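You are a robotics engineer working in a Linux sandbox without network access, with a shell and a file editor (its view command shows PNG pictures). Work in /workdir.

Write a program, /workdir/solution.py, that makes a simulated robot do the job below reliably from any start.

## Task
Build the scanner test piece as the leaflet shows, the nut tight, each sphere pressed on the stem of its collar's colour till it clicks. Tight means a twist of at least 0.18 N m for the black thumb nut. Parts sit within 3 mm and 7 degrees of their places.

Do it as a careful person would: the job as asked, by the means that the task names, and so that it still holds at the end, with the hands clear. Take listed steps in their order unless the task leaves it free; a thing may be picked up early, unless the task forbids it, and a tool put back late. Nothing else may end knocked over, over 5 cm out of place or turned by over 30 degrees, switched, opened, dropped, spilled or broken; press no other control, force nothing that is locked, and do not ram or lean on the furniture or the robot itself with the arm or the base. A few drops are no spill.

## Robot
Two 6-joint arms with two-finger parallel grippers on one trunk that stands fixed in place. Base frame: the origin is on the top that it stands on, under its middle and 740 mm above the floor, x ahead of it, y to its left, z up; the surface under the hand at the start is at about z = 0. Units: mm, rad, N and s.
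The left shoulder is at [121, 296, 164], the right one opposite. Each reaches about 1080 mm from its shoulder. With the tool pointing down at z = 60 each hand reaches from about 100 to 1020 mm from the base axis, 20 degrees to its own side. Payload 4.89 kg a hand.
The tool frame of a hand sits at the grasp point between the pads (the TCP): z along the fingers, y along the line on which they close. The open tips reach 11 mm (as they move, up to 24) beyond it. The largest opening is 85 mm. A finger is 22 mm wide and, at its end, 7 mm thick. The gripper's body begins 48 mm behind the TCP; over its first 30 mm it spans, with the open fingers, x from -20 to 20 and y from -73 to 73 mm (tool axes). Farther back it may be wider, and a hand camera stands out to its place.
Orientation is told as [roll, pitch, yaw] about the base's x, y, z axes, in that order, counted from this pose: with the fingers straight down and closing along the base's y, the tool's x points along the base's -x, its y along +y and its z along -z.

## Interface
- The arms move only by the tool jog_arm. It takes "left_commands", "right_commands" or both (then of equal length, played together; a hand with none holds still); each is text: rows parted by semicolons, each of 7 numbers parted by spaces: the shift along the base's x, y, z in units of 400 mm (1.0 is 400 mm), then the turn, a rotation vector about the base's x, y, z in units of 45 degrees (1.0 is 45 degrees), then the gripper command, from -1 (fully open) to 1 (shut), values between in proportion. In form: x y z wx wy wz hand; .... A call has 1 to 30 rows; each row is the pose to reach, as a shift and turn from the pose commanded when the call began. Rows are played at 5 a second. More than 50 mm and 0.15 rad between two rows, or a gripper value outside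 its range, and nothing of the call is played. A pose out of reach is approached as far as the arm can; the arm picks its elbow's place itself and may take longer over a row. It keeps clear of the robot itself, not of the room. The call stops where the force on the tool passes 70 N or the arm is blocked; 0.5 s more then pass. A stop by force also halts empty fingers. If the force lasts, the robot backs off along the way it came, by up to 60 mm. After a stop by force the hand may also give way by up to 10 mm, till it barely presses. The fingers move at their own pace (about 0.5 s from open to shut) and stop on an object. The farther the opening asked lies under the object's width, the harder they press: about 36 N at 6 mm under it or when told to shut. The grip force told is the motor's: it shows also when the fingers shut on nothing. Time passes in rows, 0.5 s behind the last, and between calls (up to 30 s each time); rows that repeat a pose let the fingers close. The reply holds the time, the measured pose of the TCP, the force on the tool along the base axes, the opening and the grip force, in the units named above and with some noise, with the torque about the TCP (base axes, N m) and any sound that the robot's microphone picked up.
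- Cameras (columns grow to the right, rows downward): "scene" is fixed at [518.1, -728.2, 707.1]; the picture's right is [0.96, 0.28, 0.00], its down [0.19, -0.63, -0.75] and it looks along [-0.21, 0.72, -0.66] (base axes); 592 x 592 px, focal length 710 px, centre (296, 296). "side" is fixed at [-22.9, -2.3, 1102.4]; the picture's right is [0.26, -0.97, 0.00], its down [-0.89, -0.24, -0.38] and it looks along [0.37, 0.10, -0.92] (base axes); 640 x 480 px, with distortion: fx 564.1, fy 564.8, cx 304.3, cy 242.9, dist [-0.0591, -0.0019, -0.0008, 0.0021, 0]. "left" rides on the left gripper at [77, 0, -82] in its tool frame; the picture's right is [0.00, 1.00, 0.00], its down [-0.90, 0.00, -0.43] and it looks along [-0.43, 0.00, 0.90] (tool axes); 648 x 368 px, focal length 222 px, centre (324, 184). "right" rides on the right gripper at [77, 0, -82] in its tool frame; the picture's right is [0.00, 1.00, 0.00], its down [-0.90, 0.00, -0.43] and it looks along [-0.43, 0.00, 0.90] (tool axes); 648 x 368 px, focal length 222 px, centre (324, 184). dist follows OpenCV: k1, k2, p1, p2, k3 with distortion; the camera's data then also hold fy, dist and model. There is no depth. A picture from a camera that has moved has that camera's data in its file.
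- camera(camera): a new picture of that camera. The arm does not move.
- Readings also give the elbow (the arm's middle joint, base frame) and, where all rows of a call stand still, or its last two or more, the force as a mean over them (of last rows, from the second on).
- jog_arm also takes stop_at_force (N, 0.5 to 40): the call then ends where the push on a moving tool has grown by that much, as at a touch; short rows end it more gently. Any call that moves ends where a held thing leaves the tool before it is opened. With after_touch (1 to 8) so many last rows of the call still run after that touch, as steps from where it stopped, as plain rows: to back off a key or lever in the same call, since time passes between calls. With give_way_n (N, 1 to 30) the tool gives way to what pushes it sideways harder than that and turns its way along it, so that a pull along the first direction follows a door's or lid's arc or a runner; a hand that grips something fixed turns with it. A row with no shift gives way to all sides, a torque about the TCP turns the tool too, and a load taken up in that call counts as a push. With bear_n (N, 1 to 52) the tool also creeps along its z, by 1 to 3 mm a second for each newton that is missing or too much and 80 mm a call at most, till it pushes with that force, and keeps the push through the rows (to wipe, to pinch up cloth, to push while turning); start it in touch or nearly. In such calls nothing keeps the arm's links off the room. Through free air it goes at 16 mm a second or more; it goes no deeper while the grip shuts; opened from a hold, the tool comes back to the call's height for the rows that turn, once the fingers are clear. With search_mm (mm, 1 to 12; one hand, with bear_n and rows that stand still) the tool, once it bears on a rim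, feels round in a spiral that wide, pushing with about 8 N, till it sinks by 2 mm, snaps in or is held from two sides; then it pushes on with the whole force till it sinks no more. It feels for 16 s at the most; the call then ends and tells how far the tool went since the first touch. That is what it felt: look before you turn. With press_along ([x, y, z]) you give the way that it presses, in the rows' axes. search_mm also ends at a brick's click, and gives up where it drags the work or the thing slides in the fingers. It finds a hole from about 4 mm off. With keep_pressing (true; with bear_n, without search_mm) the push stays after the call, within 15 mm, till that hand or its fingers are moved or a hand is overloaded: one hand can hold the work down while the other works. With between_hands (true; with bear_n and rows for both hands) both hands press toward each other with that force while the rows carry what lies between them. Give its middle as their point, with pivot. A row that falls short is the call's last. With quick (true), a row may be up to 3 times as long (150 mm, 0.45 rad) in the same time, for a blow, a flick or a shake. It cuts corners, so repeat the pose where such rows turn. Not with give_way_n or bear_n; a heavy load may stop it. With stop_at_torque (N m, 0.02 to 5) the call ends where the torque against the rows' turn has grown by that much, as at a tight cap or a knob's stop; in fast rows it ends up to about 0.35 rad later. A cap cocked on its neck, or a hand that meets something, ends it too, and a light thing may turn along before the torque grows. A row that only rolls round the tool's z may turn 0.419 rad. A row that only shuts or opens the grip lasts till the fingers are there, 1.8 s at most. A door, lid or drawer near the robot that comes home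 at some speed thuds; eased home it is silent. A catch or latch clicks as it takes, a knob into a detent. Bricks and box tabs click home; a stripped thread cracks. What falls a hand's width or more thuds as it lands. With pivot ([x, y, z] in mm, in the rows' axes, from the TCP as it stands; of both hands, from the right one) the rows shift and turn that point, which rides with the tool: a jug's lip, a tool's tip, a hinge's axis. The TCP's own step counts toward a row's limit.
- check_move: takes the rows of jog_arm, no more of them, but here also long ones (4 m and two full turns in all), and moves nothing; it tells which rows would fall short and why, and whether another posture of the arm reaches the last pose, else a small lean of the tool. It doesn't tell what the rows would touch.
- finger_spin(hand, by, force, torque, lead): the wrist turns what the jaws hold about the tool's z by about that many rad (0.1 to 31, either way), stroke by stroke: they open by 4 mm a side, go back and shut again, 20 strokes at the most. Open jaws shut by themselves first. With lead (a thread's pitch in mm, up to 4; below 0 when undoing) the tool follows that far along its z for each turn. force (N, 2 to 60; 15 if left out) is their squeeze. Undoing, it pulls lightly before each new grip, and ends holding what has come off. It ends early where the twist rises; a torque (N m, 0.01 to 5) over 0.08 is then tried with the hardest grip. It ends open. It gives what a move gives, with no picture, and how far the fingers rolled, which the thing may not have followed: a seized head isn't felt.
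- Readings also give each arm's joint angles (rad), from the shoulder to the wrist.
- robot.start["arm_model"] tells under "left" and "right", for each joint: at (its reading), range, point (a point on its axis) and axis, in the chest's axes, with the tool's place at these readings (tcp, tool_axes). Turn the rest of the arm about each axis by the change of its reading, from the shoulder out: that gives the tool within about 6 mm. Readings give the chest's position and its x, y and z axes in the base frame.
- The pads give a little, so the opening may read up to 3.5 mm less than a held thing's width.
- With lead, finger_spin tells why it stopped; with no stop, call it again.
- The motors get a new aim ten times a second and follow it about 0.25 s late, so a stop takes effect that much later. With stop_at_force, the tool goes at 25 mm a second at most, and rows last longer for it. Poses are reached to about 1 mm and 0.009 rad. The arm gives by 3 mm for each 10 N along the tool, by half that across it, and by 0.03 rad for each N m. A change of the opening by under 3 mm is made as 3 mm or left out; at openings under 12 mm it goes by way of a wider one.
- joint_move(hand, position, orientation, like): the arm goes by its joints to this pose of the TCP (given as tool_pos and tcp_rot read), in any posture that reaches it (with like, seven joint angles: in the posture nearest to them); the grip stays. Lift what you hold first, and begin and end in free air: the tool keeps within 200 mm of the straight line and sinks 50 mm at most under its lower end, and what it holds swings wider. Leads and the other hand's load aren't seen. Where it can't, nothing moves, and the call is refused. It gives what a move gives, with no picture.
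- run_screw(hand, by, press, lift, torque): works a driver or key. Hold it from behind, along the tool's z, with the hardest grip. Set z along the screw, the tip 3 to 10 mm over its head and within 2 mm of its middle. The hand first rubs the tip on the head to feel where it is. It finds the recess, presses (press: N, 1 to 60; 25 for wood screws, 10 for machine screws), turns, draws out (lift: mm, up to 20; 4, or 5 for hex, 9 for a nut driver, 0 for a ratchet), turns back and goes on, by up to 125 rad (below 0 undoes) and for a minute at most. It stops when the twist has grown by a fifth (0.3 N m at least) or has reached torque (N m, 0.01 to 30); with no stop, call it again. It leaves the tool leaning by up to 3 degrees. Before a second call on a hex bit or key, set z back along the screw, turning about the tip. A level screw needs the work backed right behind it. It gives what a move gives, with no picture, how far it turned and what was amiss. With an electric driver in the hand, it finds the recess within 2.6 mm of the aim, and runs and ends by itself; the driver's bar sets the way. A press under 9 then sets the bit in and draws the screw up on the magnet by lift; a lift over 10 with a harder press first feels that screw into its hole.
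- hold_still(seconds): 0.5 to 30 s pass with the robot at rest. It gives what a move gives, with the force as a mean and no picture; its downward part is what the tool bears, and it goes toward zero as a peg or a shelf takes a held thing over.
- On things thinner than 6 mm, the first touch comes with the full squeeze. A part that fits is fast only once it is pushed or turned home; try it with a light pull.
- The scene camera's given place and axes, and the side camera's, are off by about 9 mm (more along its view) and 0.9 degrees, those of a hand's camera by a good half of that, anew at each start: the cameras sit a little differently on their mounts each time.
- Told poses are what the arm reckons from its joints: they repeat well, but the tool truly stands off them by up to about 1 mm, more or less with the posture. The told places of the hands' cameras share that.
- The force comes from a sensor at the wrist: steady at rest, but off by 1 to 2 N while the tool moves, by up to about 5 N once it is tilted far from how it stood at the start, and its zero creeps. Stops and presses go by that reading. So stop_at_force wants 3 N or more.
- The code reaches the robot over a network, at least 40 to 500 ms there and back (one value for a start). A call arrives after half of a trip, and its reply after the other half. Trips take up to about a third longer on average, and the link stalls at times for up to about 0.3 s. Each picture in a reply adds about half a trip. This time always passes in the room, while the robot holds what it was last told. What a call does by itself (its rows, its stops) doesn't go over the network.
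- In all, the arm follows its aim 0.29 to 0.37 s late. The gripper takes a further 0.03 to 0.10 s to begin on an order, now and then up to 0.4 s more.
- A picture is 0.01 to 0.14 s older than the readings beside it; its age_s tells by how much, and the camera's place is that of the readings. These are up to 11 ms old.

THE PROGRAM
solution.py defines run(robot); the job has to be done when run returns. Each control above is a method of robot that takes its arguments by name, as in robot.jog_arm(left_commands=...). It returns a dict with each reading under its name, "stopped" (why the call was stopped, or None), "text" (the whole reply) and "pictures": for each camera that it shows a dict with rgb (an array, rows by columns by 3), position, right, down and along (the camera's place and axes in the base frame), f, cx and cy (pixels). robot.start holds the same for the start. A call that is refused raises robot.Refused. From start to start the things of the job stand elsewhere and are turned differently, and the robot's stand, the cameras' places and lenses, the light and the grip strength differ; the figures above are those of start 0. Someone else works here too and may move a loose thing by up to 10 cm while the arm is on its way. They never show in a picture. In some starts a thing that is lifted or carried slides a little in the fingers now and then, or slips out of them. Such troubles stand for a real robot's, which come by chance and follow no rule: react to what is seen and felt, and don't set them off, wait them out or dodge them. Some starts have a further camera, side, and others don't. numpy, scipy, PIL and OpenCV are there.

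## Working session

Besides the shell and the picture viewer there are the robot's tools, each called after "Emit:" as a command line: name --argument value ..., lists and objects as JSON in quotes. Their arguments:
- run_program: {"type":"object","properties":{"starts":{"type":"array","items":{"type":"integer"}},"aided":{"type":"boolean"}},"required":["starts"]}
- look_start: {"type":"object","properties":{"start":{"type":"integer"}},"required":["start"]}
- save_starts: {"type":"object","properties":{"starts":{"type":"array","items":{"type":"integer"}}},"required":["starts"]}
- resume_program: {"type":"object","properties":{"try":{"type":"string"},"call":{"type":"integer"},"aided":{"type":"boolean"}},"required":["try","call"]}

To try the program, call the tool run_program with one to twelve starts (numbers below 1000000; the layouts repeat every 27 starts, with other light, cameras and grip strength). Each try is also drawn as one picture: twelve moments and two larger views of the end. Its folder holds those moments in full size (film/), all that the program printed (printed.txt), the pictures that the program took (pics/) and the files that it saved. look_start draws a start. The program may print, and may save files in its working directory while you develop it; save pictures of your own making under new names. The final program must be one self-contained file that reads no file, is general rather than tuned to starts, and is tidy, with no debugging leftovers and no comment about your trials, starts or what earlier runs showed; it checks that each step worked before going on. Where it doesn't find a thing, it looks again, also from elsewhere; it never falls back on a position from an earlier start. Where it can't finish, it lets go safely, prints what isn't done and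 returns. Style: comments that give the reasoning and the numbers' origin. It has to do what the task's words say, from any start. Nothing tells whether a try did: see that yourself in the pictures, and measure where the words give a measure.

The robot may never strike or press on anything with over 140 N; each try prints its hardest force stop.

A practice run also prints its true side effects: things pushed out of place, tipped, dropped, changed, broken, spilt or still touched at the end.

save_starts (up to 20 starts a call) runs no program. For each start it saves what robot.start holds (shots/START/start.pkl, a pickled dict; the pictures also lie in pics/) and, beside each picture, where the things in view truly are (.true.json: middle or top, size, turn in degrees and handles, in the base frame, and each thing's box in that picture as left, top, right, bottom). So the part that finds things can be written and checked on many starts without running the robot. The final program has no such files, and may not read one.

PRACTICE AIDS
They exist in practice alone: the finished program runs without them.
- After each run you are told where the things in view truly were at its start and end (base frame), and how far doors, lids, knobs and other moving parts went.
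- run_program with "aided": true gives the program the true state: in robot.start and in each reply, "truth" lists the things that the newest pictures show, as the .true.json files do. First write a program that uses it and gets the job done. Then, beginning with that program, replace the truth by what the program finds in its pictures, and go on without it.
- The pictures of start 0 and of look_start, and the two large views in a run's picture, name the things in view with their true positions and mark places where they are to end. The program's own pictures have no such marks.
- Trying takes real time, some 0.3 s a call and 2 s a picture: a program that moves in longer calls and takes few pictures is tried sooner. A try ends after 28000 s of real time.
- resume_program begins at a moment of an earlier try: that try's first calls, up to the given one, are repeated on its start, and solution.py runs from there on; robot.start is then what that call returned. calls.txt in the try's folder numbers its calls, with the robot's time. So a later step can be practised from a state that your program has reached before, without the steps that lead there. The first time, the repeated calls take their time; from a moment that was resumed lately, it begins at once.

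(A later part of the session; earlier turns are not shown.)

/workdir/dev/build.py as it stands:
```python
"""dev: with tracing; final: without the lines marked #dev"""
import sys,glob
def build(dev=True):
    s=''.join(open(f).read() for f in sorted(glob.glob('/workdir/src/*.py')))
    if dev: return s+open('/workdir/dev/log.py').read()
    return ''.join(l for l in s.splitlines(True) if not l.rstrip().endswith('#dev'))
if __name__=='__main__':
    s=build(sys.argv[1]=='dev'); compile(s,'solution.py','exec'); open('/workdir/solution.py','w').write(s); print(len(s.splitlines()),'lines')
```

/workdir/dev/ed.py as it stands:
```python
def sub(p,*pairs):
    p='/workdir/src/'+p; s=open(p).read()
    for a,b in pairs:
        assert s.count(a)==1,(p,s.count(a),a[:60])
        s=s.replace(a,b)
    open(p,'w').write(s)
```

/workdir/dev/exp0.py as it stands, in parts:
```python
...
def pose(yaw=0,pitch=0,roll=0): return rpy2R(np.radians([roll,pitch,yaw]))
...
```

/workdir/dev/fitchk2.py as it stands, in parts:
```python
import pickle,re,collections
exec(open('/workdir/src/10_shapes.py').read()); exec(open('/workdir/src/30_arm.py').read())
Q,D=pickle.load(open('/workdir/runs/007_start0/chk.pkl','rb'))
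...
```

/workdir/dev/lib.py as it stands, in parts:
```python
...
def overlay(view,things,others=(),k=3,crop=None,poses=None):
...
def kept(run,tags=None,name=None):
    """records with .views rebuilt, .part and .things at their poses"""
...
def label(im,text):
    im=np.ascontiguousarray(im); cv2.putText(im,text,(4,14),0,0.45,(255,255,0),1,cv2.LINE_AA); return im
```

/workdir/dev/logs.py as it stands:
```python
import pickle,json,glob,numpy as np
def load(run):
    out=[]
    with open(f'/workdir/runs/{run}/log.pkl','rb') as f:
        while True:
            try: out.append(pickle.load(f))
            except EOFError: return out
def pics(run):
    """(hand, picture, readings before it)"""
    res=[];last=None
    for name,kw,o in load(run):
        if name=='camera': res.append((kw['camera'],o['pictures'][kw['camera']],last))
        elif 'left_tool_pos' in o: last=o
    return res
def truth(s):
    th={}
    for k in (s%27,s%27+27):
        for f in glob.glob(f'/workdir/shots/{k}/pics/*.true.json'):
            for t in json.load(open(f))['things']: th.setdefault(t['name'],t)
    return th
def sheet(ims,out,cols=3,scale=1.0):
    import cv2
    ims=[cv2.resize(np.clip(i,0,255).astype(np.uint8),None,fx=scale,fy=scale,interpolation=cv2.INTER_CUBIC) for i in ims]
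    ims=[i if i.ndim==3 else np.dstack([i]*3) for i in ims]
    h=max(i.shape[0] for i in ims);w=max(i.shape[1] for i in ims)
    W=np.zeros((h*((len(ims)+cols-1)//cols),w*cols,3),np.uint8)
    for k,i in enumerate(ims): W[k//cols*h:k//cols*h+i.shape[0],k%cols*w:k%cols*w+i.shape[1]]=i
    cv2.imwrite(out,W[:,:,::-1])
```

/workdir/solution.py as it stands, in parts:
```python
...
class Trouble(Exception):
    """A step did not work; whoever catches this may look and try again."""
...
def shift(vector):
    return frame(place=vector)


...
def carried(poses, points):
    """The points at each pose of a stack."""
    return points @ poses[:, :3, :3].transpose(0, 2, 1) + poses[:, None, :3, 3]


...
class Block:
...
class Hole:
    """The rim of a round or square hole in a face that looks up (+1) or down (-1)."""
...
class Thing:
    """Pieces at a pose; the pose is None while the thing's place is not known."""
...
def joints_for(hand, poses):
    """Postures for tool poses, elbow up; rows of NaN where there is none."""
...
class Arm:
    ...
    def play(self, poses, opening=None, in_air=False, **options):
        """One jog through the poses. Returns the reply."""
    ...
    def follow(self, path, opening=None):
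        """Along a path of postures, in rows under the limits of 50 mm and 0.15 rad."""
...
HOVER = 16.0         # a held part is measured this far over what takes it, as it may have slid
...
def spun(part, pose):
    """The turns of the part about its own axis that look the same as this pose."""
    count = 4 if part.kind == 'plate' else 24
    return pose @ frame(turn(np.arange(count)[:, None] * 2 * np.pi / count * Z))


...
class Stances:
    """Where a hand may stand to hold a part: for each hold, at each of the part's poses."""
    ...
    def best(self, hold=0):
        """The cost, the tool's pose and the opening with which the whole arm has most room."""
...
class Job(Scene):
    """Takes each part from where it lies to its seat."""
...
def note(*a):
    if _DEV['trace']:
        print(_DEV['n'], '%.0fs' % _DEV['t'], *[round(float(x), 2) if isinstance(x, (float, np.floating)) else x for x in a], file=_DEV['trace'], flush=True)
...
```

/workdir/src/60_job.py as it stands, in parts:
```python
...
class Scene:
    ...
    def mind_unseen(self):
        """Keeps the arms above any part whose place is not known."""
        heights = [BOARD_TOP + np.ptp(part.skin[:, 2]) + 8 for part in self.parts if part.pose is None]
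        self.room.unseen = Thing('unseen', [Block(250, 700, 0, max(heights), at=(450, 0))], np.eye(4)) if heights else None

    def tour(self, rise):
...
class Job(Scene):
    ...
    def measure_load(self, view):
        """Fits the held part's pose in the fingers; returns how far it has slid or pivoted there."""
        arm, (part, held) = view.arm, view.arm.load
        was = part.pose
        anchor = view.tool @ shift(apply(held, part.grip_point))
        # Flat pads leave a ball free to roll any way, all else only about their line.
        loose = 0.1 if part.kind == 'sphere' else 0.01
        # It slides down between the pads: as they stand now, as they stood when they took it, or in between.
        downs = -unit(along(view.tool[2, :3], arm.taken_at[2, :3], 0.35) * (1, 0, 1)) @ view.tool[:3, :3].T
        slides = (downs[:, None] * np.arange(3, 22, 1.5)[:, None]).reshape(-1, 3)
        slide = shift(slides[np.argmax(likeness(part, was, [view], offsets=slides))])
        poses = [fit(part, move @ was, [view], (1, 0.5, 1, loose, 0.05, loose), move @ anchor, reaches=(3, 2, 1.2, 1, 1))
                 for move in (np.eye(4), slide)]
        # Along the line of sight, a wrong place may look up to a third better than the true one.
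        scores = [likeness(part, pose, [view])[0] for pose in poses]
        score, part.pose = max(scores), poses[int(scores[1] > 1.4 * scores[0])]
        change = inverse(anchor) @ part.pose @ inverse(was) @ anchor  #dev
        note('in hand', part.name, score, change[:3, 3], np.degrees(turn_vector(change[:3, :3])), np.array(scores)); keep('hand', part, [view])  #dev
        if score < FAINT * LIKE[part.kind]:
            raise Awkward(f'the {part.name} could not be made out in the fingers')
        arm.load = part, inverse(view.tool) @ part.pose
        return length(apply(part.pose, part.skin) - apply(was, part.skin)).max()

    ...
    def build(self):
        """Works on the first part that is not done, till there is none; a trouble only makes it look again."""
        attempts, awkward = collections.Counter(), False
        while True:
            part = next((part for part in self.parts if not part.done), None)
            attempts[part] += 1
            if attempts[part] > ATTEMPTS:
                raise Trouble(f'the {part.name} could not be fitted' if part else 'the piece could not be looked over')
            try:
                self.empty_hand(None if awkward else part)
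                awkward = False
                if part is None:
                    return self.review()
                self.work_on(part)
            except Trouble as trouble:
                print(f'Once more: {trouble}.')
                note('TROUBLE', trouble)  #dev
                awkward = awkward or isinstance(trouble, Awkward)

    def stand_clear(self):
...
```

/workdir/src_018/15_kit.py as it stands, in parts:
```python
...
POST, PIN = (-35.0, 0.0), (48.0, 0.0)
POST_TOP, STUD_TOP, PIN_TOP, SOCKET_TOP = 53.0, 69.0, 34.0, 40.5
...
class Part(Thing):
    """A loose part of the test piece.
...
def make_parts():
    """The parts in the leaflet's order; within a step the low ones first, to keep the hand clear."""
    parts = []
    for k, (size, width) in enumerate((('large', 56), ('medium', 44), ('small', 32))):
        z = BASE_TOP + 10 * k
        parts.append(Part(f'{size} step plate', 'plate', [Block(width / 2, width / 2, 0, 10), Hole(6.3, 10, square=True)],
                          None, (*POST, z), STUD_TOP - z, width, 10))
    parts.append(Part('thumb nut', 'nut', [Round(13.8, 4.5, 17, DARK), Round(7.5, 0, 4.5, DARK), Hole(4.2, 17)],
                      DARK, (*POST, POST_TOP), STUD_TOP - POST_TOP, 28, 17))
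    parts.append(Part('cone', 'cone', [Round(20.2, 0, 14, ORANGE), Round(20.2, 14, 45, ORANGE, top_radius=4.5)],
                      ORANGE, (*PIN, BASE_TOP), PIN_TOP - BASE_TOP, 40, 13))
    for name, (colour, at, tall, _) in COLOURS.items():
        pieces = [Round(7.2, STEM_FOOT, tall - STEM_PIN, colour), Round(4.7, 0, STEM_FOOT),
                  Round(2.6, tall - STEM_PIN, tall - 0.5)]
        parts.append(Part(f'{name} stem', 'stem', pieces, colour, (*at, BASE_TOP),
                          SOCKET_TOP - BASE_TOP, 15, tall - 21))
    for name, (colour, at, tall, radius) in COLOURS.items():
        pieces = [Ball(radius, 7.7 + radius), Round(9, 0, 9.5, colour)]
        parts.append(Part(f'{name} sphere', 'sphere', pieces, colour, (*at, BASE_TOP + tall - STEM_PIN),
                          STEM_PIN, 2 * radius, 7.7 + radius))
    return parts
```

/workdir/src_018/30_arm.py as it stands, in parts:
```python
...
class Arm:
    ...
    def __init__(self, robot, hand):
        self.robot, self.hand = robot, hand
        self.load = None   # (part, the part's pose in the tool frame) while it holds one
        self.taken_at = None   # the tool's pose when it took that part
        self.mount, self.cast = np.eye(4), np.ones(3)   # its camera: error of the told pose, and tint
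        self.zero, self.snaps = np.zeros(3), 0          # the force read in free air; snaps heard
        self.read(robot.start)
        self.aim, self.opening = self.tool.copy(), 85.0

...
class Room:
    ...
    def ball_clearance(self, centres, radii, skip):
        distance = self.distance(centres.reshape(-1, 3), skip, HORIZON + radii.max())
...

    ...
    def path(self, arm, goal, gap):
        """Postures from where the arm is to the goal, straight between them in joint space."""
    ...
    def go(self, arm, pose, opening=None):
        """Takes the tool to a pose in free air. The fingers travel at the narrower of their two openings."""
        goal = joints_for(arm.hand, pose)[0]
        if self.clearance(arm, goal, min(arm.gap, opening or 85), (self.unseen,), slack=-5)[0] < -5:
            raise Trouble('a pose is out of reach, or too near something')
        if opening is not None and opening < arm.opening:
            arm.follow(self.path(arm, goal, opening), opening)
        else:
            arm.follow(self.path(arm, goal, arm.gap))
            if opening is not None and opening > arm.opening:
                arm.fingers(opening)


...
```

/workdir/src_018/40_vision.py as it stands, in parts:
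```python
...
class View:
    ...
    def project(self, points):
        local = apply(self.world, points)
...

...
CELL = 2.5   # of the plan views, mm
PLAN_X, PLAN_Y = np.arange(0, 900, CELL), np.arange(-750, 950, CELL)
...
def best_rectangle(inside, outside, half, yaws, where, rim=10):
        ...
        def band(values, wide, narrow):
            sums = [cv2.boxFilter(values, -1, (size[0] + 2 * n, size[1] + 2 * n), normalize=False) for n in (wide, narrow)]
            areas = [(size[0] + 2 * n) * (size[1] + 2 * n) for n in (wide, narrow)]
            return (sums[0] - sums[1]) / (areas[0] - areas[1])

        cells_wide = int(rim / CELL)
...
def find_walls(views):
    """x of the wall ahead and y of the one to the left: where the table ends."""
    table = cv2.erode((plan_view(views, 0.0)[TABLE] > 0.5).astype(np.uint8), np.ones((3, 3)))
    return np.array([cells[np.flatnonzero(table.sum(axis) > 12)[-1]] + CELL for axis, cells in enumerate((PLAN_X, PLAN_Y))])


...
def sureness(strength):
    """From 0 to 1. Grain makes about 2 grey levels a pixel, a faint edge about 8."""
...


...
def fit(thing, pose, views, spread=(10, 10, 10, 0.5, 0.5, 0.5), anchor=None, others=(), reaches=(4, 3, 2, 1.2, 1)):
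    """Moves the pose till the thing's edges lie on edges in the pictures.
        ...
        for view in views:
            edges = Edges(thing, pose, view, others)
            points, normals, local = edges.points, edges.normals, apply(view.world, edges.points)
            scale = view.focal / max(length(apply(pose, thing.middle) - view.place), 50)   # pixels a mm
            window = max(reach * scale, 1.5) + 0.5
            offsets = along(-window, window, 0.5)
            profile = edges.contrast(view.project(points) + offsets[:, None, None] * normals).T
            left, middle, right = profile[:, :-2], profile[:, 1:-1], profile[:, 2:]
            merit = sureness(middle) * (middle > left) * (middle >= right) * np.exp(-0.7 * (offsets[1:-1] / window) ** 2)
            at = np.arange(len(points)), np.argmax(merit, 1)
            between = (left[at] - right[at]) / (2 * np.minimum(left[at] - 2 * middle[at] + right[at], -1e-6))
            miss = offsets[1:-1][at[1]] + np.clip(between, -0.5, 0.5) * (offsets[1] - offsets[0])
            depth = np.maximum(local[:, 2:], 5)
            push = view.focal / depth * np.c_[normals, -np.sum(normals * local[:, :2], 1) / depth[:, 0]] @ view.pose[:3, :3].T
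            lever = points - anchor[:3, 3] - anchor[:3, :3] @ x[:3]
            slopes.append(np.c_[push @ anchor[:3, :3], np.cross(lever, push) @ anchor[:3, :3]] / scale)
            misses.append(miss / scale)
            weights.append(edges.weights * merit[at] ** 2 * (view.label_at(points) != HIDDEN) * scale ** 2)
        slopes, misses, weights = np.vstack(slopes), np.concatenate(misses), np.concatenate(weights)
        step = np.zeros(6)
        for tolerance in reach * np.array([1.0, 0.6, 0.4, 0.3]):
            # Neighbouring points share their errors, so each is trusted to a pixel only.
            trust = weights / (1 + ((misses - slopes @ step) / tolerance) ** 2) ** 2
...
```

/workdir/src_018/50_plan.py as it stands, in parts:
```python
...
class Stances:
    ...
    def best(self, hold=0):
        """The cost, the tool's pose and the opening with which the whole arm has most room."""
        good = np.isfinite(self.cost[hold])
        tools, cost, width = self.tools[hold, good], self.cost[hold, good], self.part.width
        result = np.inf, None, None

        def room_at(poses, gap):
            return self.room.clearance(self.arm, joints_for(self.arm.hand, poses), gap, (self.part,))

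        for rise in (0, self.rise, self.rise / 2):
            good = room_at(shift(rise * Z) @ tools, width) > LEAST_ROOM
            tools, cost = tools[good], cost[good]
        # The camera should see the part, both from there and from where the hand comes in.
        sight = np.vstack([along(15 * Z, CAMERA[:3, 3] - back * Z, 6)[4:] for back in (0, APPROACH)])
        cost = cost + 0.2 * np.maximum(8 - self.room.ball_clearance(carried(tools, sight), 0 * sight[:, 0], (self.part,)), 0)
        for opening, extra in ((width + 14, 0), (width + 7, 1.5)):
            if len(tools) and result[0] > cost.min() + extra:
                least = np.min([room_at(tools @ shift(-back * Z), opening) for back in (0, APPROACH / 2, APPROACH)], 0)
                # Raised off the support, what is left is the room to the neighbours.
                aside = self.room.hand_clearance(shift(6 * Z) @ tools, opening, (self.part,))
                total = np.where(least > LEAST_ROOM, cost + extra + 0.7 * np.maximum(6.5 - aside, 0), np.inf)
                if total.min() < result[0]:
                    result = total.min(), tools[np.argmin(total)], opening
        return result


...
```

```bash
cd /workdir && sed -n '/^# ---- fault injection/,$p' solution.py > dev/faults.py && cat > /tmp/e2.py <<'EOF'
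import sys; sys.path.insert(0,'/workdir/dev')
from ed import sub
sub('30_arm.py',
("min(arm.gap, opening or 85), (self.unseen,), slack=-5)[0] < -5:", "min(arm.gap, opening or 85), (self.unseen,), arm.load, -5)[0] < -5:"),
("""        self.load = None   # (part, the part's pose in the tool frame) while it holds one
        self.taken_at = None   # the tool's pose when it took that part
""","""        self.load = None                                # (part, its pose in the tool frame) while it holds one
        self.taken_at = None                            # the tool's pose when it took that part
"""))
sub('60_job.py',
("attempts, awkward = collections.Counter(), False","attempts, awkward, last = collections.Counter(), False, None"),
("""                awkward = awkward or isinstance(trouble, Awkward)
""","""                # The same trouble twice running will not go away with the hold as it is, either.
                awkward = awkward or isinstance(trouble, Awkward) or str(trouble) == last
                last = str(trouble)
"""),
("""        self.room.unseen = Thing('unseen', [Block(250, 700, 0, max(heights), at=(450, 0))], np.eye(4)) if heights else None
""","""        self.room.unseen = Thing('unseen', [Block(250, 700, 0, max(heights))], shift(450 * X)) if heights else None
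"""),
("""        poses = [fit(part, move @ was, [view], (1, 0.5, 1, loose, 0.05, loose), move @ anchor, reaches=(3, 2, 1.2, 1, 1))
""","""        poses = [fit(part, move @ was, [view], spread, move @ anchor, reaches=(3, 2, 1.2, 1, 1))
"""),
("""        loose = 0.1 if part.kind == 'sphere' else 0.01
""","""        loose = 0.1 if part.kind == 'sphere' else 0.01
        spread = (1, 0.5, 1, loose, 0.05, loose)
"""))
sub('15_kit.py',
("""        parts.append(Part(f'{size} step plate', 'plate', [Block(width / 2, width / 2, 0, 10), Hole(6.3, 10, square=True)],
                          None, (*POST, z), STUD_TOP - z, width, 10))
""","""        pieces = [Block(width / 2, width / 2, 0, 10), Hole(6.3, 10, square=True)]
        parts.append(Part(f'{size} step plate', 'plate', pieces, None, (*POST, z), STUD_TOP - z, width, 10))
"""))
sub('40_vision.py',
("""            sums = [cv2.boxFilter(values, -1, (size[0] + 2 * n, size[1] + 2 * n), normalize=False) for n in (wide, narrow)]
            areas = [(size[0] + 2 * n) * (size[1] + 2 * n) for n in (wide, narrow)]
            return (sums[0] - sums[1]) / (areas[0] - areas[1])
""","""            boxes = [(size[0] + 2 * n, size[1] + 2 * n) for n in (wide, narrow)]
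            sums = [cv2.boxFilter(values, -1, box, normalize=False) for box in boxes]
            return (sums[0] - sums[1]) / float(np.prod(boxes[0]) - np.prod(boxes[1]))
"""),
("""    return np.array([cells[np.flatnonzero(table.sum(axis) > 12)[-1]] + CELL for axis, cells in enumerate((PLAN_X, PLAN_Y))])
""","""    return np.array([cells[table.sum(axis) > 12][-1] + CELL for axis, cells in enumerate((PLAN_X, PLAN_Y))])
"""),
("""            merit = sureness(middle) * (middle > left) * (middle >= right) * np.exp(-0.7 * (offsets[1:-1] / window) ** 2)
""","""            peaks = (middle > left) & (middle >= right)
            merit = sureness(middle) * peaks * np.exp(-0.7 * (offsets[1:-1] / window) ** 2)
"""),
("""            push = view.focal / depth * np.c_[normals, -np.sum(normals * local[:, :2], 1) / depth[:, 0]] @ view.pose[:3, :3].T
""","""            # How many pixels each edge moves along its normal for each mm that its point moves.
            push = view.focal / depth * np.c_[normals, -np.sum(normals * local[:, :2], 1) / depth[:, 0]]
            push = push @ view.pose[:3, :3].T
"""))
sub('50_plan.py',
("""        cost = cost + 0.2 * np.maximum(8 - self.room.ball_clearance(carried(tools, sight), 0 * sight[:, 0], (self.part,)), 0)
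""","""        unhindered = self.room.ball_clearance(carried(tools, sight), np.zeros(len(sight)), (self.part,))
        cost = cost + 0.2 * np.maximum(8 - unhindered, 0)
"""))
EOF
python3 /tmp/e2.py && python3 dev/build.py dev && echo >> solution.py && cat dev/faults.py >> solution.py && python3 -c "import solution"; awk 'length>120' src/*.py | grep -v '#dev' | cut -c1-200; python3 -m pyflakes --version; python3 -m flake8 --version; python3 -m pylint --version
```

```text
1968 lines
python3.13: No module named pyflakes
python3.13: No module named flake8
python3.13: No module named pylint
```

```bash
cd /workdir && grep -H "left the tool" runs/01[3-9]*/trace.txt | cut -c1-110; for f in $(grep -l "left the tool" runs/01[3-9]*/trace.txt); do echo $f; grep -B4 -A6 "left the tool" $f | grep -v "base_in\|shows" | cut -c1-140; done | head -90
```

```text
runs/015_start3/trace.txt:100 204s STOPPED stopped in row 7 (right hand): the held thing left the tool; the co
runs/015_start3/trace.txt:100 204s TROUBLE the right arm was held up: stopped in row 7 (right hand): the held 
runs/018_start69/trace.txt:48 103s STOPPED stopped in row 7 (right hand): the held thing left the tool; the co
runs/015_start3/trace.txt
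94 192s inspect medium step plate 0.58 [ 262.9 -232.    11.9] tilt 2.1 [ 0.24  0.02 -0.77]
94 192s hold medium step plate right True 3.49 pitch -0 across 0.0 depth 5.0 open 58 lean 2
96 194s pregrasp medium step plate 0.43 [ 0.01 -0.03  0.05] 0.03
98 199s shut 43.9 [ 0.26 -0.25  0.12] [-0.1 -0.7  0.2]
100 204s STOPPED stopped in row 7 (right hand): the held thing left the tool; the commanded pose is now the measured one
100 204s TROUBLE the right arm was held up: stopped in row 7 (right hand): the held thing left the tool; the commanded pose is now the measu
103 212s recognise medium step plate [0.64] [269.  -28.1  29. ] tilt 1.6
108 221s inspect medium step plate 0.81 [267.4 -29.5  28.2] tilt 0.5 [-1.55 -1.46 -0.85]
108 221s hold medium step plate right True 2.93 pitch -0 across 0.0 depth 6.5 open 58 lean 1
111 227s pregrasp medium step plate 0.78 [ 0.14 -0.    0.48] 0.55
113 231s shut 43.9 [ 0.12 -0.41  0.63] [-0.6 -0.5  0.7]
116 236s in hand medium step plate 0.57 [0.57 0.57] [0.48 0.   0.25] [-0.   -0.27  0.01]
runs/018_start69/trace.txt
42 94s hold large step plate right True 2.93 pitch -0 across -3.0 depth 6.5 open 70 lean 1
44 96s pregrasp large step plate 0.65 [ 0.1  -0.13 -0.8 ] 0.11
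47 101s shut 56.0 [-0.37 -0.24 -0.21] [0.4 0.7 1.5]
48 103s STOPPED stopped in row 7 (right hand): the held thing left the tool; the commanded pose is now the measured one
48 103s TROUBLE the large step plate cannot be set in as it is held
50 104s recognise large step plate [0.63] [ 466.8 -422.8   14.8] tilt 2.0
54 110s inspect large step plate 0.59 [ 466.4 -421.8   12.1] tilt 1.3 [-0.39  1.03 -2.73]
54 110s hold large step plate right True 3.02 pitch -0 across -3.0 depth 6.5 open 70 lean 1
57 114s pregrasp large step plate 0.55 [-0.    0.07 -1.72] 0.1
```

Emit:
run_program --starts '[0,14,47]'

```text
start 0: the program ran to its end; ended at 876 s after 415 calls; force stops 0; side effects: none; picture: runs/020_start0/film.png
truly, at the start (base frame, mm): test piece base middle [286.0, 19.0, 35.0], turned 10.0 degrees; red stem middle [267.0, 398.0, 35.0], turned 37.0 degrees; yellow stem middle [449.0, 377.0, 44.0], turned -91.0 degrees; green stem middle [447.0, 215.0, 53.0], turned -91.0 degrees; blue stem middle [448.0, 323.0, 62.0], turned -91.0 degrees; large step plate middle [240.0, -266.0, 13.0], turned -6.0 degrees; medium step plate middle [438.0, -141.0, 13.0], turned 161.0 degrees; small step plate middle [268.0, -359.0, 11.0], turned -35.0 degrees; gauge cone middle [216.0, -196.0, 27.0], turned -38.0 degrees; red collar sphere middle [397.0, 288.0, 20.0], turned -129.0 degrees; yellow collar sphere middle [319.0, 316.0, 22.0], turned 143.0 degrees; green collar sphere middle [293.0, 190.0, 24.0], turned -57.0 degrees; blue collar sphere middle [358.0, 216.0, 32.0], turned -161.0 degrees; black thumb nut middle [398.0, -252.0, 17.0], turned 105.0 degrees; test piece leaflet middle [623.0, -72.0, 133.0], turned -94.0 degrees; sphere parts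 board middle [363.0, 297.0, 12.0], turned -91.0 degrees
truly, at the end (base frame, mm): test piece base middle [286.0, 18.0, 35.0], turned 10.0 degrees; red stem middle [399.0, -17.0, 50.0], turned -43.0 degrees; yellow stem middle [192.0, -54.0, 59.0], turned -170.0 degrees; green stem middle [379.0, 92.0, 68.0], turned -110.0 degrees; blue stem middle [172.0, 54.0, 77.0], turned -155.0 degrees; large step plate middle [251.0, 12.0, 28.0], turned 11.0 degrees; medium step plate middle [251.0, 12.0, 38.0], turned -169.0 degrees; small step plate middle [251.0, 12.0, 48.0], turned -80.0 degrees; gauge cone middle [333.0, 27.0, 45.0], turned -102.0 degrees; red collar sphere middle [399.0, -17.0, 86.0], turned 73.0 degrees; yellow collar sphere middle [192.0, -54.0, 107.0], turned -1.0 degrees; green collar sphere middle [379.0, 92.0, 127.0], turned 130.0 degrees; blue collar sphere middle [172.0, 54.0, 148.0], turned -165.0 degrees; black thumb nut middle [251.0, 12.0, 61.0], turned 29.0 degrees; sphere parts board middle [363.0, 297.0, 12.0], turned -91.0 degrees; gauge parts board middle [356.0, -243.0, 4.0], turned -94.0 degrees
Once more: TEST calibration.
Once more: the stem for the yellow sphere was not seen in its socket.
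The test piece is built.

start 14: the program ran to its end; ended at 954 s after 428 calls; force stops 0; side effects: none; picture: runs/020_start14/film.png
truly, at the start (base frame, mm): test piece base middle [365.0, -84.0, 35.0], turned 90.0 degrees; red stem middle [368.0, 200.0, 35.0], turned 174.0 degrees; yellow stem middle [402.0, 279.0, 44.0], turned -89.0 degrees; green stem middle [405.0, 117.0, 53.0], turned -89.0 degrees; blue stem middle [403.0, 225.0, 62.0], turned -89.0 degrees; large step plate middle [379.0, -489.0, 12.0], turned 21.0 degrees; medium step plate middle [211.0, -329.0, 13.0], turned -129.0 degrees; small step plate middle [319.0, -289.0, 13.0], turned 45.0 degrees; gauge cone middle [422.0, -394.0, 30.0], turned 17.0 degrees; red collar sphere middle [210.0, 144.0, 20.0], turned -132.0 degrees; yellow collar sphere middle [274.0, 171.0, 22.0], turned 85.0 degrees; green collar sphere middle [268.0, 215.0, 24.0], turned -160.0 degrees; blue collar sphere middle [220.0, 308.0, 32.0], turned 140.0 degrees; black thumb nut middle [315.0, -420.0, 17.0], turned -119.0 degrees; test piece leaflet middle [569.0, -119.0, 133.0], turned -91.0 degrees; sphere parts board middle [318.0, 197.0, 12.0], turned -89.0 degrees
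truly, at the end (base frame, mm): test piece base middle [364.0, -85.0, 35.0], turned 89.0 degrees; red stem middle [420.0, 19.0, 50.0], turned -141.0 degrees; yellow stem middle [417.0, -190.0, 59.0], turned -135.0 degrees; green stem middle [311.0, 21.0, 68.0], turned -105.0 degrees; blue stem middle [307.0, -189.0, 77.0], turned -136.0 degrees; large step plate middle [363.0, -119.0, 28.0], turned 179.0 degrees; medium step plate middle [364.0, -120.0, 38.0], turned -91.0 degrees; small step plate middle [363.0, -119.0, 48.0], turned 89.0 degrees; gauge cone middle [365.0, -37.0, 45.0], turned 76.0 degrees; red collar sphere middle [420.0, 19.0, 86.0], turned 88.0 degrees; yellow collar sphere middle [417.0, -190.0, 107.0], turned -63.0 degrees; green collar sphere middle [311.0, 21.0, 127.0], turned 169.0 degrees; blue collar sphere middle [307.0, -189.0, 148.0], turned 168.0 degrees; black thumb nut middle [363.0, -120.0, 61.0], turned 153.0 degrees; gauge parts board middle [309.0, -364.0, 4.0], turned -95.0 degrees; sphere parts board middle [318.0, 197.0, 12.0], turned -89.0 degrees
Once more: TEST calibration.
Once more: the stem for the yellow sphere was not seen in its socket.
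The test piece is built.

start 47: the program ran to its end; ended at 968 s after 433 calls; force stops 0; side effects: none; picture: runs/020_start47/film.png
truly, at the start (base frame, mm): test piece base middle [284.0, -94.0, 35.0], turned 149.0 degrees; red stem middle [304.0, 81.0, 35.0], turned -134.0 degrees; yellow stem middle [396.0, 269.0, 44.0], turned -87.0 degrees; green stem middle [404.0, 108.0, 53.0], turned -87.0 degrees; blue stem middle [399.0, 215.0, 62.0], turned -87.0 degrees; large step plate middle [225.0, -313.0, 13.0], turned 161.0 degrees; medium step plate middle [317.0, -309.0, 13.0], turned -18.0 degrees; small step plate middle [384.0, -275.0, 13.0], turned 176.0 degrees; gauge cone middle [368.0, -460.0, 30.0], turned -135.0 degrees; red collar sphere middle [434.0, 174.0, 20.0], turned -29.0 degrees; yellow collar sphere middle [366.0, 149.0, 22.0], turned 165.0 degrees; green collar sphere middle [225.0, 103.0, 24.0], turned 139.0 degrees; blue collar sphere middle [216.0, 285.0, 32.0], turned -41.0 degrees; black thumb nut middle [452.0, -335.0, 12.0], turned 106.0 degrees; test piece leaflet middle [564.0, -90.0, 133.0], turned -90.0 degrees; gauge parts board middle [314.0, -370.0, 4.0], turned -90.0 degrees
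truly, at the end (base frame, mm): test piece base middle [284.0, -94.0, 35.0], turned 149.0 degrees; red stem middle [222.0, 7.0, 50.0], turned -59.0 degrees; yellow stem middle [402.0, -101.0, 59.0], turned -134.0 degrees; green stem middle [166.0, -87.0, 68.0], turned -118.0 degrees; blue stem middle [345.0, -196.0, 77.0], turned -133.0 degrees; large step plate middle [314.0, -112.0, 28.0], turned 149.0 degrees; medium step plate middle [314.0, -112.0, 38.0], turned 59.0 degrees; small step plate middle [314.0, -113.0, 48.0], turned -121.0 degrees; gauge cone middle [243.0, -70.0, 45.0], turned -69.0 degrees; red collar sphere middle [222.0, 7.0, 86.0], turned 126.0 degrees; yellow collar sphere middle [402.0, -101.0, 107.0], turned -55.0 degrees; green collar sphere middle [166.0, -87.0, 127.0], turned 64.0 degrees; blue collar sphere middle [345.0, -196.0, 148.0], turned -12.0 degrees; black thumb nut middle [314.0, -112.0, 61.0], turned -89.0 degrees; gauge parts board middle [314.0, -370.0, 4.0], turned -90.0 degrees; sphere parts board middle [315.0, 184.0, 12.0], turned -87.0 degrees
Once more: TEST calibration.
Once more: the stem for the yellow sphere was not seen in its socket.
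The test piece is built.
```

```bash
cd /workdir && cat > dev/drops.py <<'EOF'

# ---- fault injection, development only: parts fall on the way
_D = set()
_hover = Job.hover
def hover(s, arm):
    part = arm.load[0]
    if part.name in ('thumb nut', 'cone', 'yellow stem', 'red sphere', 'green sphere') and part.name not in _D:
        _D.add(part.name)
        rise = part.entry + HOVER
        _, tool, _ = Stances(s.room, arm, part, spun(part, s.base.pose @ part.seat), arm.load[1], rise).best()
        path = s.room.path(arm, joints_for(arm.hand, shift(rise * Z) @ tool)[0], arm.gap)
        share = np.random.default_rng(int(abs(s.base.pose[0, 3])) + len(_D)).choice([0.05, 0.3, 0.6])
        arm.follow([path[0], path[0] + share * (path[1] - path[0])])
        note('TEST drop', part.name, share, arm.tool[:3, 3])
        arm.play([arm.aim] * 5, part.width + 25); arm.play([arm.aim] * 4, 0)
        raise Trouble('TEST drop')
    return _hover(s, arm)
Job.hover = hover
EOF
python3 dev/build.py dev && cat dev/drops.py >> solution.py && python3 -c "import solution"
```

```text
1968 lines
```

Emit:
run_program --starts '[1,2,7,8]'

```text
start 1: the program ran to its end; ended at 1105 s after 494 calls; force stops 0; side effects: none; picture: runs/021_start1/film.png
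truly, at the start (base frame, mm): test piece base middle [325.0, 69.0, 35.0], turned -91.0 degrees; red stem middle [217.0, 445.0, 35.0], turned -166.0 degrees; yellow stem middle [399.0, 421.0, 44.0], turned -90.0 degrees; green stem middle [399.0, 259.0, 53.0], turned -90.0 degrees; blue stem middle [399.0, 367.0, 62.0], turned -90.0 degrees; large step plate middle [337.0, -288.0, 13.0], turned -174.0 degrees; medium step plate middle [234.0, -115.0, 13.0], turned 159.0 degrees; small step plate middle [450.0, -239.0, 11.0], turned 143.0 degrees; gauge cone middle [170.0, -277.0, 27.0], turned -87.0 degrees; red collar sphere middle [208.0, 285.0, 20.0], turned 128.0 degrees; yellow collar sphere middle [392.0, 537.0, 14.0], turned 136.0 degrees; green collar sphere middle [429.0, 325.0, 25.0], turned 179.0 degrees; blue collar sphere middle [265.0, 318.0, 32.0], turned 25.0 degrees; black thumb nut middle [433.0, -133.0, 17.0], turned -125.0 degrees; test piece leaflet middle [578.0, 47.0, 133.0], turned -91.0 degrees; sphere parts board middle [314.0, 340.0, 12.0], turned -90.0 degrees
truly, at the end (base frame, mm): test piece base middle [324.0, 69.0, 35.0], turned -90.0 degrees; red stem middle [269.0, -36.0, 50.0], turned 133.0 degrees; yellow stem middle [270.0, 174.0, 59.0], turned 1.0 degrees; green stem middle [379.0, -37.0, 68.0], turned -121.0 degrees; blue stem middle [381.0, 173.0, 77.0], turned -120.0 degrees; large step plate middle [325.0, 103.0, 28.0], turned -90.0 degrees; medium step plate middle [325.0, 104.0, 38.0], turned 179.0 degrees; small step plate middle [325.0, 104.0, 48.0], turned 179.0 degrees; gauge cone middle [324.0, 21.0, 45.0], turned -79.0 degrees; red collar sphere middle [269.0, -36.0, 86.0], turned 20.0 degrees; yellow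 collar sphere middle [270.0, 174.0, 107.0], turned -77.0 degrees; green collar sphere middle [379.0, -37.0, 127.0], turned 48.0 degrees; blue collar sphere middle [381.0, 173.0, 148.0], turned 55.0 degrees; black thumb nut middle [325.0, 104.0, 61.0], turned -122.0 degrees; sphere parts board middle [314.0, 340.0, 12.0], turned -90.0 degrees; gauge parts board middle [314.0, -220.0, 4.0], turned -90.0 degrees
Once more: TEST drop.
The thumb nut slipped out of the fingers.
Once more: TEST drop.
The cone slipped out of the fingers.
Once more: the cone cannot be set in as it is held.
Once more: the fingers missed the cone.
Once more: the fingers missed the cone.
Once more: the cone cannot be set in as it is held.
Once more: the cone cannot be set in as it is held.
Once more: the cone cannot be set in as it is held.
Once more: TEST drop.
The yellow stem slipped out of the fingers.
Once more: TEST drop.
The red sphere slipped out of the fingers.
Once more: TEST drop.
The green sphere slipped out of the fingers.
The test piece is built.

start 2: the program ran to its end; ended at 719 s after 355 calls; force stops 0; side effects: none; picture: runs/021_start2/film.png
truly, at the start (base frame, mm): test piece base middle [292.0, 9.0, 35.0], turned -144.0 degrees; red stem middle [478.0, 415.0, 27.0], turned -104.0 degrees; yellow stem middle [449.0, 371.0, 44.0], turned -90.0 degrees; green stem middle [449.0, 209.0, 53.0], turned -90.0 degrees; blue stem middle [449.0, 317.0, 62.0], turned -90.0 degrees; large step plate middle [444.0, -229.0, 13.0], turned 48.0 degrees; medium step plate middle [453.0, -380.0, 13.0], turned 129.0 degrees; small step plate middle [360.0, -364.0, 13.0], turned 129.0 degrees; gauge cone middle [273.0, -282.0, 30.0], turned 37.0 degrees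; red collar sphere middle [486.0, 265.0, 20.0], turned -138.0 degrees; yellow collar sphere middle [350.0, 180.0, 22.0], turned -174.0 degrees; green collar sphere middle [303.0, 422.0, 16.0], turned 84.0 degrees; blue collar sphere middle [303.0, 284.0, 32.0], turned 27.0 degrees; black thumb nut middle [227.0, -197.0, 12.0], turned 157.0 degrees; test piece leaflet middle [607.0, 3.0, 133.0], turned -90.0 degrees; gauge parts board middle [364.0, -270.0, 4.0], turned -90.0 degrees
truly, at the end (base frame, mm): test piece base middle [292.0, 9.0, 35.0], turned -144.0 degrees; red stem middle [478.0, 415.0, 27.0], turned -104.0 degrees; yellow stem middle [449.0, 371.0, 44.0], turned -90.0 degrees; green stem middle [449.0, 209.0, 53.0], turned -90.0 degrees; blue stem middle [449.0, 317.0, 62.0], turned -90.0 degrees; large step plate middle [320.0, 30.0, 28.0], turned 126.0 degrees; medium step plate middle [320.0, 30.0, 38.0], turned -144.0 degrees; small step plate middle [320.0, 30.0, 48.0], turned -144.0 degrees; gauge cone middle [273.0, -282.0, 30.0], turned 37.0 degrees; red collar sphere middle [486.0, 265.0, 20.0], turned -138.0 degrees; yellow collar sphere middle [350.0, 180.0, 22.0], turned -174.0 degrees; green collar sphere middle [303.0, 422.0, 16.0], turned 84.0 degrees; blue collar sphere middle [303.0, 284.0, 32.0], turned 27.0 degrees; black thumb nut middle [359.0, -200.0, 17.0], turned -1.0 degrees; sphere parts board middle [364.0, 290.0, 12.0], turned -90.0 degrees; gauge parts board middle [364.0, -270.0, 4.0], turned -90.0 degrees
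Once more: TEST drop.
The thumb nut slipped out of the fingers.
Once more: the thumb nut did not go on.
Once more: the thumb nut did not go on.
Once more: the thumb nut did not go on.
Once more: the thumb nut did not go on.
Once more: the thumb nut did not go on.
Once more: the thumb nut did not go on.
Once more: the thumb nut did not go on.
Once more: the thumb nut did not go on.
Once more: the thumb nut did not go on.
Once more: the thumb nut did not go on.
Once more: the thumb nut did not go on.
Stopped: the thumb nut could not be fitted. Not done: thumb nut, cone, red stem, yellow stem, green stem, blue stem, red sphere, yellow sphere, green sphere, blue sphere.

start 7: the program ran to its end; ended at 2251 s after 636 calls; force stops 0; side effects: none; picture: runs/021_start7/film.png
truly, at the start (base frame, mm): test piece base middle [344.0, 64.0, 35.0], turned -178.0 degrees; red stem middle [467.0, 211.0, 27.0], turned 1.0 degrees; yellow stem middle [449.0, 421.0, 44.0], turned -90.0 degrees; green stem middle [449.0, 259.0, 53.0], turned -90.0 degrees; blue stem middle [449.0, 367.0, 62.0], turned -90.0 degrees; large step plate middle [480.0, -300.0, 13.0], turned -114.0 degrees; medium step plate middle [342.0, -256.0, 13.0], turned 85.0 degrees; small step plate middle [331.0, -163.0, 13.0], turned -119.0 degrees; gauge cone middle [345.0, -322.0, 30.0], turned 85.0 degrees; red collar sphere middle [234.0, 212.0, 14.0], turned -106.0 degrees; yellow collar sphere middle [242.0, 477.0, 14.0], turned 40.0 degrees; green collar sphere middle [411.0, 246.0, 24.0], turned 17.0 degrees; blue collar sphere middle [324.0, 314.0, 32.0], turned -110.0 degrees; black thumb nut middle [277.0, -335.0, 13.0], turned -14.0 degrees; test piece leaflet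 middle [613.0, 12.0, 133.0], turned -89.0 degrees; gauge parts board middle [364.0, -209.0, 4.0], turned -87.0 degrees
truly, at the end (base frame, mm): test piece base middle [344.0, 64.0, 35.0], turned -178.0 degrees; red stem middle [467.0, 211.0, 27.0], turned 1.0 degrees; yellow stem middle [449.0, 421.0, 44.0], turned -90.0 degrees; green stem middle [449.0, 259.0, 53.0], turned -90.0 degrees; blue stem middle [449.0, 367.0, 62.0], turned -90.0 degrees; large step plate middle [379.0, 66.0, 28.0], turned -88.0 degrees; medium step plate middle [379.0, 66.0, 38.0], turned 92.0 degrees; small step plate middle [379.0, 66.0, 48.0], turned -88.0 degrees; gauge cone middle [345.0, -321.0, 30.0], turned 85.0 degrees; red collar sphere middle [234.0, 212.0, 14.0], turned -106.0 degrees; yellow collar sphere middle [242.0, 477.0, 14.0], turned 40.0 degrees; green collar sphere middle [411.0, 246.0, 24.0], turned 17.0 degrees; blue collar sphere middle [324.0, 314.0, 32.0], turned -110.0 degrees; black thumb nut middle [379.0, 66.0, 62.0], turned 106.0 degrees; sphere parts board middle [364.0, 340.0, 12.0], turned -90.0 degrees; gauge parts board middle [364.0, -209.0, 4.0], turned -87.0 degrees
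Once more: TEST drop.
The thumb nut slipped out of the fingers.
Once more: the thumb nut did not go on.
Once more: the thumb nut is not on its seat.
Once more: the thumb nut was not found.
Once more: the thumb nut was not found.
Once more: the thumb nut was not found.
Once more: the thumb nut was not found.
Once more: the thumb nut was not found.
Once more: no hand can get at the thumb nut.
Once more: the thumb nut was not found.
Once more: the thumb nut was not found.
Once more: the thumb nut was not found.
Stopped: the thumb nut could not be fitted. Not done: thumb nut, cone, red stem, yellow stem, green stem, blue stem, red sphere, yellow sphere, green sphere, blue sphere.

start 8: the program ran to its end; ended at 900 s after 397 calls; force stops 0; side effects: none; picture: runs/021_start8/film.png
truly, at the start (base frame, mm): test piece base middle [221.0, 65.0, 35.0], turned -106.0 degrees; red stem middle [191.0, 252.0, 35.0], turned 78.0 degrees; yellow stem middle [399.0, 421.0, 44.0], turned -90.0 degrees; green stem middle [399.0, 259.0, 53.0], turned -90.0 degrees; blue stem middle [399.0, 367.0, 62.0], turned -90.0 degrees; large step plate middle [452.0, -325.0, 11.0], turned 179.0 degrees; medium step plate middle [218.0, -147.0, 13.0], turned 0.0 degrees; small step plate middle [416.0, -265.0, 13.0], turned -76.0 degrees; gauge cone middle [172.0, -249.0, 27.0], turned 34.0 degrees; red collar sphere middle [283.0, 335.0, 20.0], turned 90.0 degrees; yellow collar sphere middle [263.0, 279.0, 22.0], turned -42.0 degrees; green collar sphere middle [520.0, 449.0, 16.0], turned -147.0 degrees; blue collar sphere middle [218.0, 443.0, 32.0], turned 145.0 degrees; black thumb nut middle [179.0, -332.0, 13.0], turned -8.0 degrees; test piece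 leaflet middle [563.0, -36.0, 133.0], turned -90.0 degrees; sphere parts board middle [314.0, 340.0, 12.0], turned -90.0 degrees
truly, at the end (base frame, mm): test piece base middle [220.0, 65.0, 35.0], turned -106.0 degrees; red stem middle [138.0, -21.0, 50.0], turned 92.0 degrees; yellow stem middle [197.0, 181.0, 59.0], turned -31.0 degrees; green stem middle [244.0, -52.0, 68.0], turned -137.0 degrees; blue stem middle [302.0, 151.0, 77.0], turned -136.0 degrees; large step plate middle [230.0, 98.0, 28.0], turned -106.0 degrees; medium step plate middle [230.0, 98.0, 38.0], turned -16.0 degrees; small step plate middle [230.0, 98.0, 48.0], turned -16.0 degrees; gauge cone middle [207.0, 19.0, 45.0], turned 61.0 degrees; red collar sphere middle [138.0, -21.0, 86.0], turned 57.0 degrees; yellow collar sphere middle [197.0, 181.0, 107.0], turned -114.0 degrees; green collar sphere middle [244.0, -52.0, 127.0], turned 44.0 degrees; blue collar sphere middle [302.0, 151.0, 148.0], turned -21.0 degrees; black thumb nut middle [230.0, 98.0, 61.0], turned 61.0 degrees; sphere parts board middle [314.0, 340.0, 12.0], turned -90.0 degrees; gauge parts board middle [318.0, -228.0, 4.0], turned -92.0 degrees
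Once more: TEST drop.
The thumb nut slipped out of the fingers.
Once more: TEST drop.
The cone slipped out of the fingers.
Once more: TEST drop.
The yellow stem slipped out of the fingers.
Once more: TEST drop.
The red sphere slipped out of the fingers.
Once more: TEST drop.
The green sphere slipped out of the fingers.
The test piece is built.
```

```bash
cd /workdir && for s in 2 7; do echo == $s; grep -A26 -m1 "TEST drop thumb" runs/021_start$s/trace.txt | grep -v "base_in\|shows" | cut -c1-150; done; python3 - <<'EOF'
import sys; sys.path.insert(0,'/workdir/dev')
from lib import *
R=[]
for run in ('021_start2','021_start7'):
    rs=kept(run,['inspect','hand','set'],'thumb nut')
    print([(r.n,r.tag) for r in rs][:12])
    R+=rs[2:5] if run.endswith('2') else rs[2:8]
sheet([label(overlay(v,[],r.things,k=4,crop=60) if False else overlay(v,[r.part],r.things,k=4,crop=70),f'{r.run[3:]} {r.n} {r.tag}') for r in R for v in r.views][:15],'/workdir/v/a.png',cols=5)
EOF
sed -n 1,60p dev/lib.py
```

```text
== 2
114 235s TEST drop thumb nut 0.05 [ 223.8 -185.8   72.7]
116 239s TROUBLE TEST drop
118 241s recognise thumb nut [0.7] [ 186.9 -168.4    7.2] tilt 15.1
122 247s inspect thumb nut 0.61 [ 185.8 -169.4    4.3] tilt 4.4 [-1.04 -0.97 -2.91]
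122 247s hold thumb nut right True 2.1 pitch -0 across 0.0 depth 8.0 open 42 lean 4
125 253s pregrasp thumb nut 0.6 [-0.02 -0.01 -0.11] 1.09
128 259s shut 28.0 [-0.38 -0.01 -0.24] [-0.3 -0.4  0.7]
131 264s in hand thumb nut 0.35 [-0.18 -0.1   0.08] [ 0.01 -0.26  0.  ] [0.35 0.33]
133 268s lower 5 [ 0.18  0.42 -6.78] [ 0.5  0.9 -0.2]
134 270s TROUBLE the thumb nut did not go on
135 274s hold thumb nut right True 1.97 pitch -0 across 0.0 depth 10.0 open 42 lean 5
137 281s aside thumb nut [ 359.9 -200.    13. ] tilt 5.1 [-0.1  -0.01 -4.13]
144 291s inspect thumb nut 0.65 [ 359.7 -200.    12.4] tilt 5.0 [-0.27  0.05 -0.6 ]
144 291s hold thumb nut right True 2.08 pitch -0 across 0.0 depth 8.0 open 42 lean 5
146 296s pregrasp thumb nut 0.7 [ 0.19 -0.29 -0.18] 0.44
149 301s shut 27.2 [ 0.22 -0.01  0.11] [0.  0.5 0.2]
152 306s in hand thumb nut 0.41 [-0.32 -0.23  0.06] [ 0.02 -0.4   0.  ] [0.41 0.39]
154 311s lower 5 [-0.16 -0.01 -7.  ] [-0.5  0.1  0.1]
155 312s TROUBLE the thumb nut did not go on
156 316s hold thumb nut right True 1.97 pitch -0 across 0.0 depth 10.0 open 42 lean 4
158 324s aside thumb nut [ 360.  -200.3   13.1] tilt 4.2 [-0.02 -0.23 -3.88]
165 333s inspect thumb nut 0.66 [ 359.7 -199.8   12.5] tilt 4.0 [-0.28  0.45 -0.69]
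165 333s hold thumb nut right True 2.01 pitch -0 across 0.0 depth 8.0 open 42 lean 4
== 7
103 199s TEST drop thumb nut 0.05 [ 279.  -344.7   70.3]
105 203s TROUBLE TEST drop
107 204s recognise thumb nut [0.58] [ 284.5 -387.3    4.1] tilt 8.1
111 209s inspect thumb nut 0.53 [ 285.3 -387.4    4.7] tilt 5.9 [ 0.81 -0.07  0.62]
111 209s hold thumb nut right True 3.25 pitch -15 across -3.0 depth 8.0 open 42 lean 9
115 218s pregrasp thumb nut 0.41 [-0.16  0.44 -0.39] 2.63
118 223s shut 27.4 [-0.16  0.39  0.35] [-0.3 -0.3 -0.1]
121 229s in hand thumb nut 0.33 [-0.11  0.34  0.25] [-0.07 -0.08 -0.02] [0.33 0.33]
123 233s lower 5 [ 0.02 -0.58 -7.31] [-0.3  0.2  0. ]
124 235s TROUBLE the thumb nut did not go on
125 239s hold thumb nut right True 2.03 pitch -0 across 0.0 depth 10.0 open 42 lean 5
127 246s aside thumb nut [ 360.1 -120.1   13.3] tilt 4.8 [ 0.23 -0.04 -3.82]
134 256s inspect thumb nut 0.66 [ 360.4 -120.5   11.4] tilt 6.1 [ 0.24 -0.45 -1.93]
134 256s hold thumb nut right True 2.4 pitch -0 across 0.0 depth 6.5 open 42 lean 6
136 259s pregrasp thumb nut 0.51 [ 0.11 -0.37  0.08] 0.81
139 264s shut 27.4 [0.38 0.13 0.11] [-0.1  0.3  0.3]
142 268s in hand thumb nut 0.31 [-0.81  0.1  -0.36] [-0.  -0.1 -0. ] [0.31 0.13]
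144 272s lower 5 [-0.21  0.06  3.64] [-1.  -1.   0.3]
146 274s lower 5 [-0.31 -0.04  3.54] [-0.8 -0.9  0.2]
148 276s lower 7 [-0.71 -0.44  2.34] [-1.8 -1.5 -1.4]
152 280s set thumb nut 1 0.3 [ 0.27  0.99 -1.38] 2.7
157 291s set thumb nut 2 0.26 [ 0.51  0.26 -0.45] 0.44
[(107, 'inspect'), (122, 'inspect'), (131, 'hand'), (144, 'inspect'), (152, 'hand'), (165, 'inspect'), (173, 'hand'), (186, 'inspect'), (194, 'hand'), (208, 'inspect'), (216, 'hand'), (229, 'inspect')]
[(96, 'inspect'), (111, 'inspect'), (121, 'hand'), (134, 'inspect'), (142, 'hand'), (152, 'set'), (157, 'set'), (165, 'set'), (169, 'set'), (173, 'inspect'), (227, 'inspect'), (323, 'inspect')]
import sys,glob,types,time
sys.path[:0]=['/workdir/dev']
from logs import *
from build import build
open('/tmp/sol_dev.py','w').write(build()); sys.path.insert(0,'/tmp')
import sol_dev as S
from sol_dev import *
np.set_printoptions(precision=2,suppress=True,linewidth=200)
class R0:
    def __init__(s,start): s.start=start
def views_of(run,limit=None):
    L=load(run); arms={h:Arm(R0(L[0][2]),h) for h in ('left','right')}; V=[]
    for name,kw,o in L:
        if name=='camera':
            a=arms[kw['camera']]; b=arms['left' if a.hand=='right' else 'right']
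            V.append(View(a,o['pictures'][a.hand],links(a.hand,a.joints)[1][:5]+b.rods()+TRUNK))
            if len(V)==limit: break
        elif 'left_tool_pos' in o:
            for a in arms.values(): a.read(o)
    return arms,V
PAL=np.array([(128,128,128),(90,170,140),(255,255,255),(0,0,0),(255,0,0),(255,128,0),(255,255,0),(0,255,0),(0,0,255),(200,0,200)],np.uint8)
NAMES={'thumb nut':'black thumb nut','cone':'gauge cone',**{f'{c} sphere':f'{c} collar sphere' for c in COLOURS}}
def tname(p): return NAMES.get(p.name,p.name)
def prep(run,limit=12):
    arms,V=views_of(run,limit)
    for a in arms.values(): a.cast=colour_cast([v for v in V[:12] if v.arm is a])
    for v in V: v.develop()
    base=make_base(); b=find_base(V[:12])
    for a in arms.values(): base.pose=calibrate([v for v in V[:12] if v.arm is a],b)
    for v in V[12:]: v.develop()
    return arms,V,base
def overlay(view,things,others=(),k=3,crop=None,poses=None):
    im=cv2.resize(view.rgb,None,fx=k,fy=k,interpolation=cv2.INTER_CUBIC); allp=[]
    for n,t in enumerate(things):
        pose=poses[n] if poses else t.pose
        if pose is None: continue
        P=view.project(Edges(t,pose,view,others).points); allp.append(P)
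        for u,v in P:
            if u>-999: cv2.circle(im,(int(round((u+.5)*k*16-8)),int(round((v+.5)*k*16-8))),14,(255,0,255),-1,cv2.LINE_AA,4)
    if crop:
        c=(view.project(apply(poses[0] if poses else things[0].pose,things[0].middle))*k).astype(int); im=np.pad(im,((crop,crop),(crop,crop),(0,0)))
        c=np.clip(c,0,(648*k,368*k)); im=im[c[1]:c[1]+2*crop,c[0]:c[0]+2*crop]
    return im
class A0:
    def __init__(s,d): s.hand,s.mount,s.cast,s.gap,s.tool,s.load=d['hand'],d['mount'],d['cast'],d['gap'],d['tool'],None
def kept(run,tags=None,name=None):
    """records with .views rebuilt, .part and .things at their poses"""
    L=load(run); out=[]
    with open(f'/workdir/runs/{run}/keep.pkl','rb') as f:
        while True:
            try: r=pickle.load(f)
            except EOFError: break
            if (tags and r['tag'] not in tags) or (name and name not in r['name']): continue
            V=[View(A0(d),L[d['call']][2]['pictures'][d['hand']],d['rods']) for d in r['views']]
            parts=make_parts(); th=[make_base(),make_leaflet(),make_board(False),make_board(True),*parts]
            for t,p in zip(th,r['things'].values()): t.pose=p
            part=next(p for p in parts if p.name==r['name']); part.pose=r['pose']
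            out.append(types.SimpleNamespace(tag=r['tag'],n=r['n'],run=run,views=V,part=part,load=r['load'],base=th[0],things=[t for t in th if t.pose is not None]))
    return out
def label(im,text):
```

```bash
cd /workdir && python3 - <<'EOF'
import sys; sys.path.insert(0,'/workdir/dev')
from lib import *
R=[]
a=kept('021_start2',['inspect','hand','set'],'thumb nut'); b=kept('021_start7',['inspect','hand','set'],'thumb nut')
R=[a[1],a[2],a[3],b[1],b[2],b[5],b[6],b[9]]
ims=[]
for r in R:
    for v in r.views:
        k=5;crop=120
        im=cv2.resize(v.rgb,None,fx=k,fy=k,interpolation=cv2.INTER_CUBIC)
        c=(v.project(r.part.place)*k).astype(int); im=np.pad(im,((crop,crop),(crop,crop),(0,0))); c=np.clip(c,0,(648*k,368*k)); im=im[c[1]:c[1]+2*crop,c[0]:c[0]+2*crop]
        im=(255*(im/255.)**0.6).astype(np.uint8)
        ims.append(label(im,f'{r.run[3:]} {r.n} {r.tag}'))
sheet(ims,'/workdir/v/a.png',cols=5)
EOF
```

```text
(no output)
```

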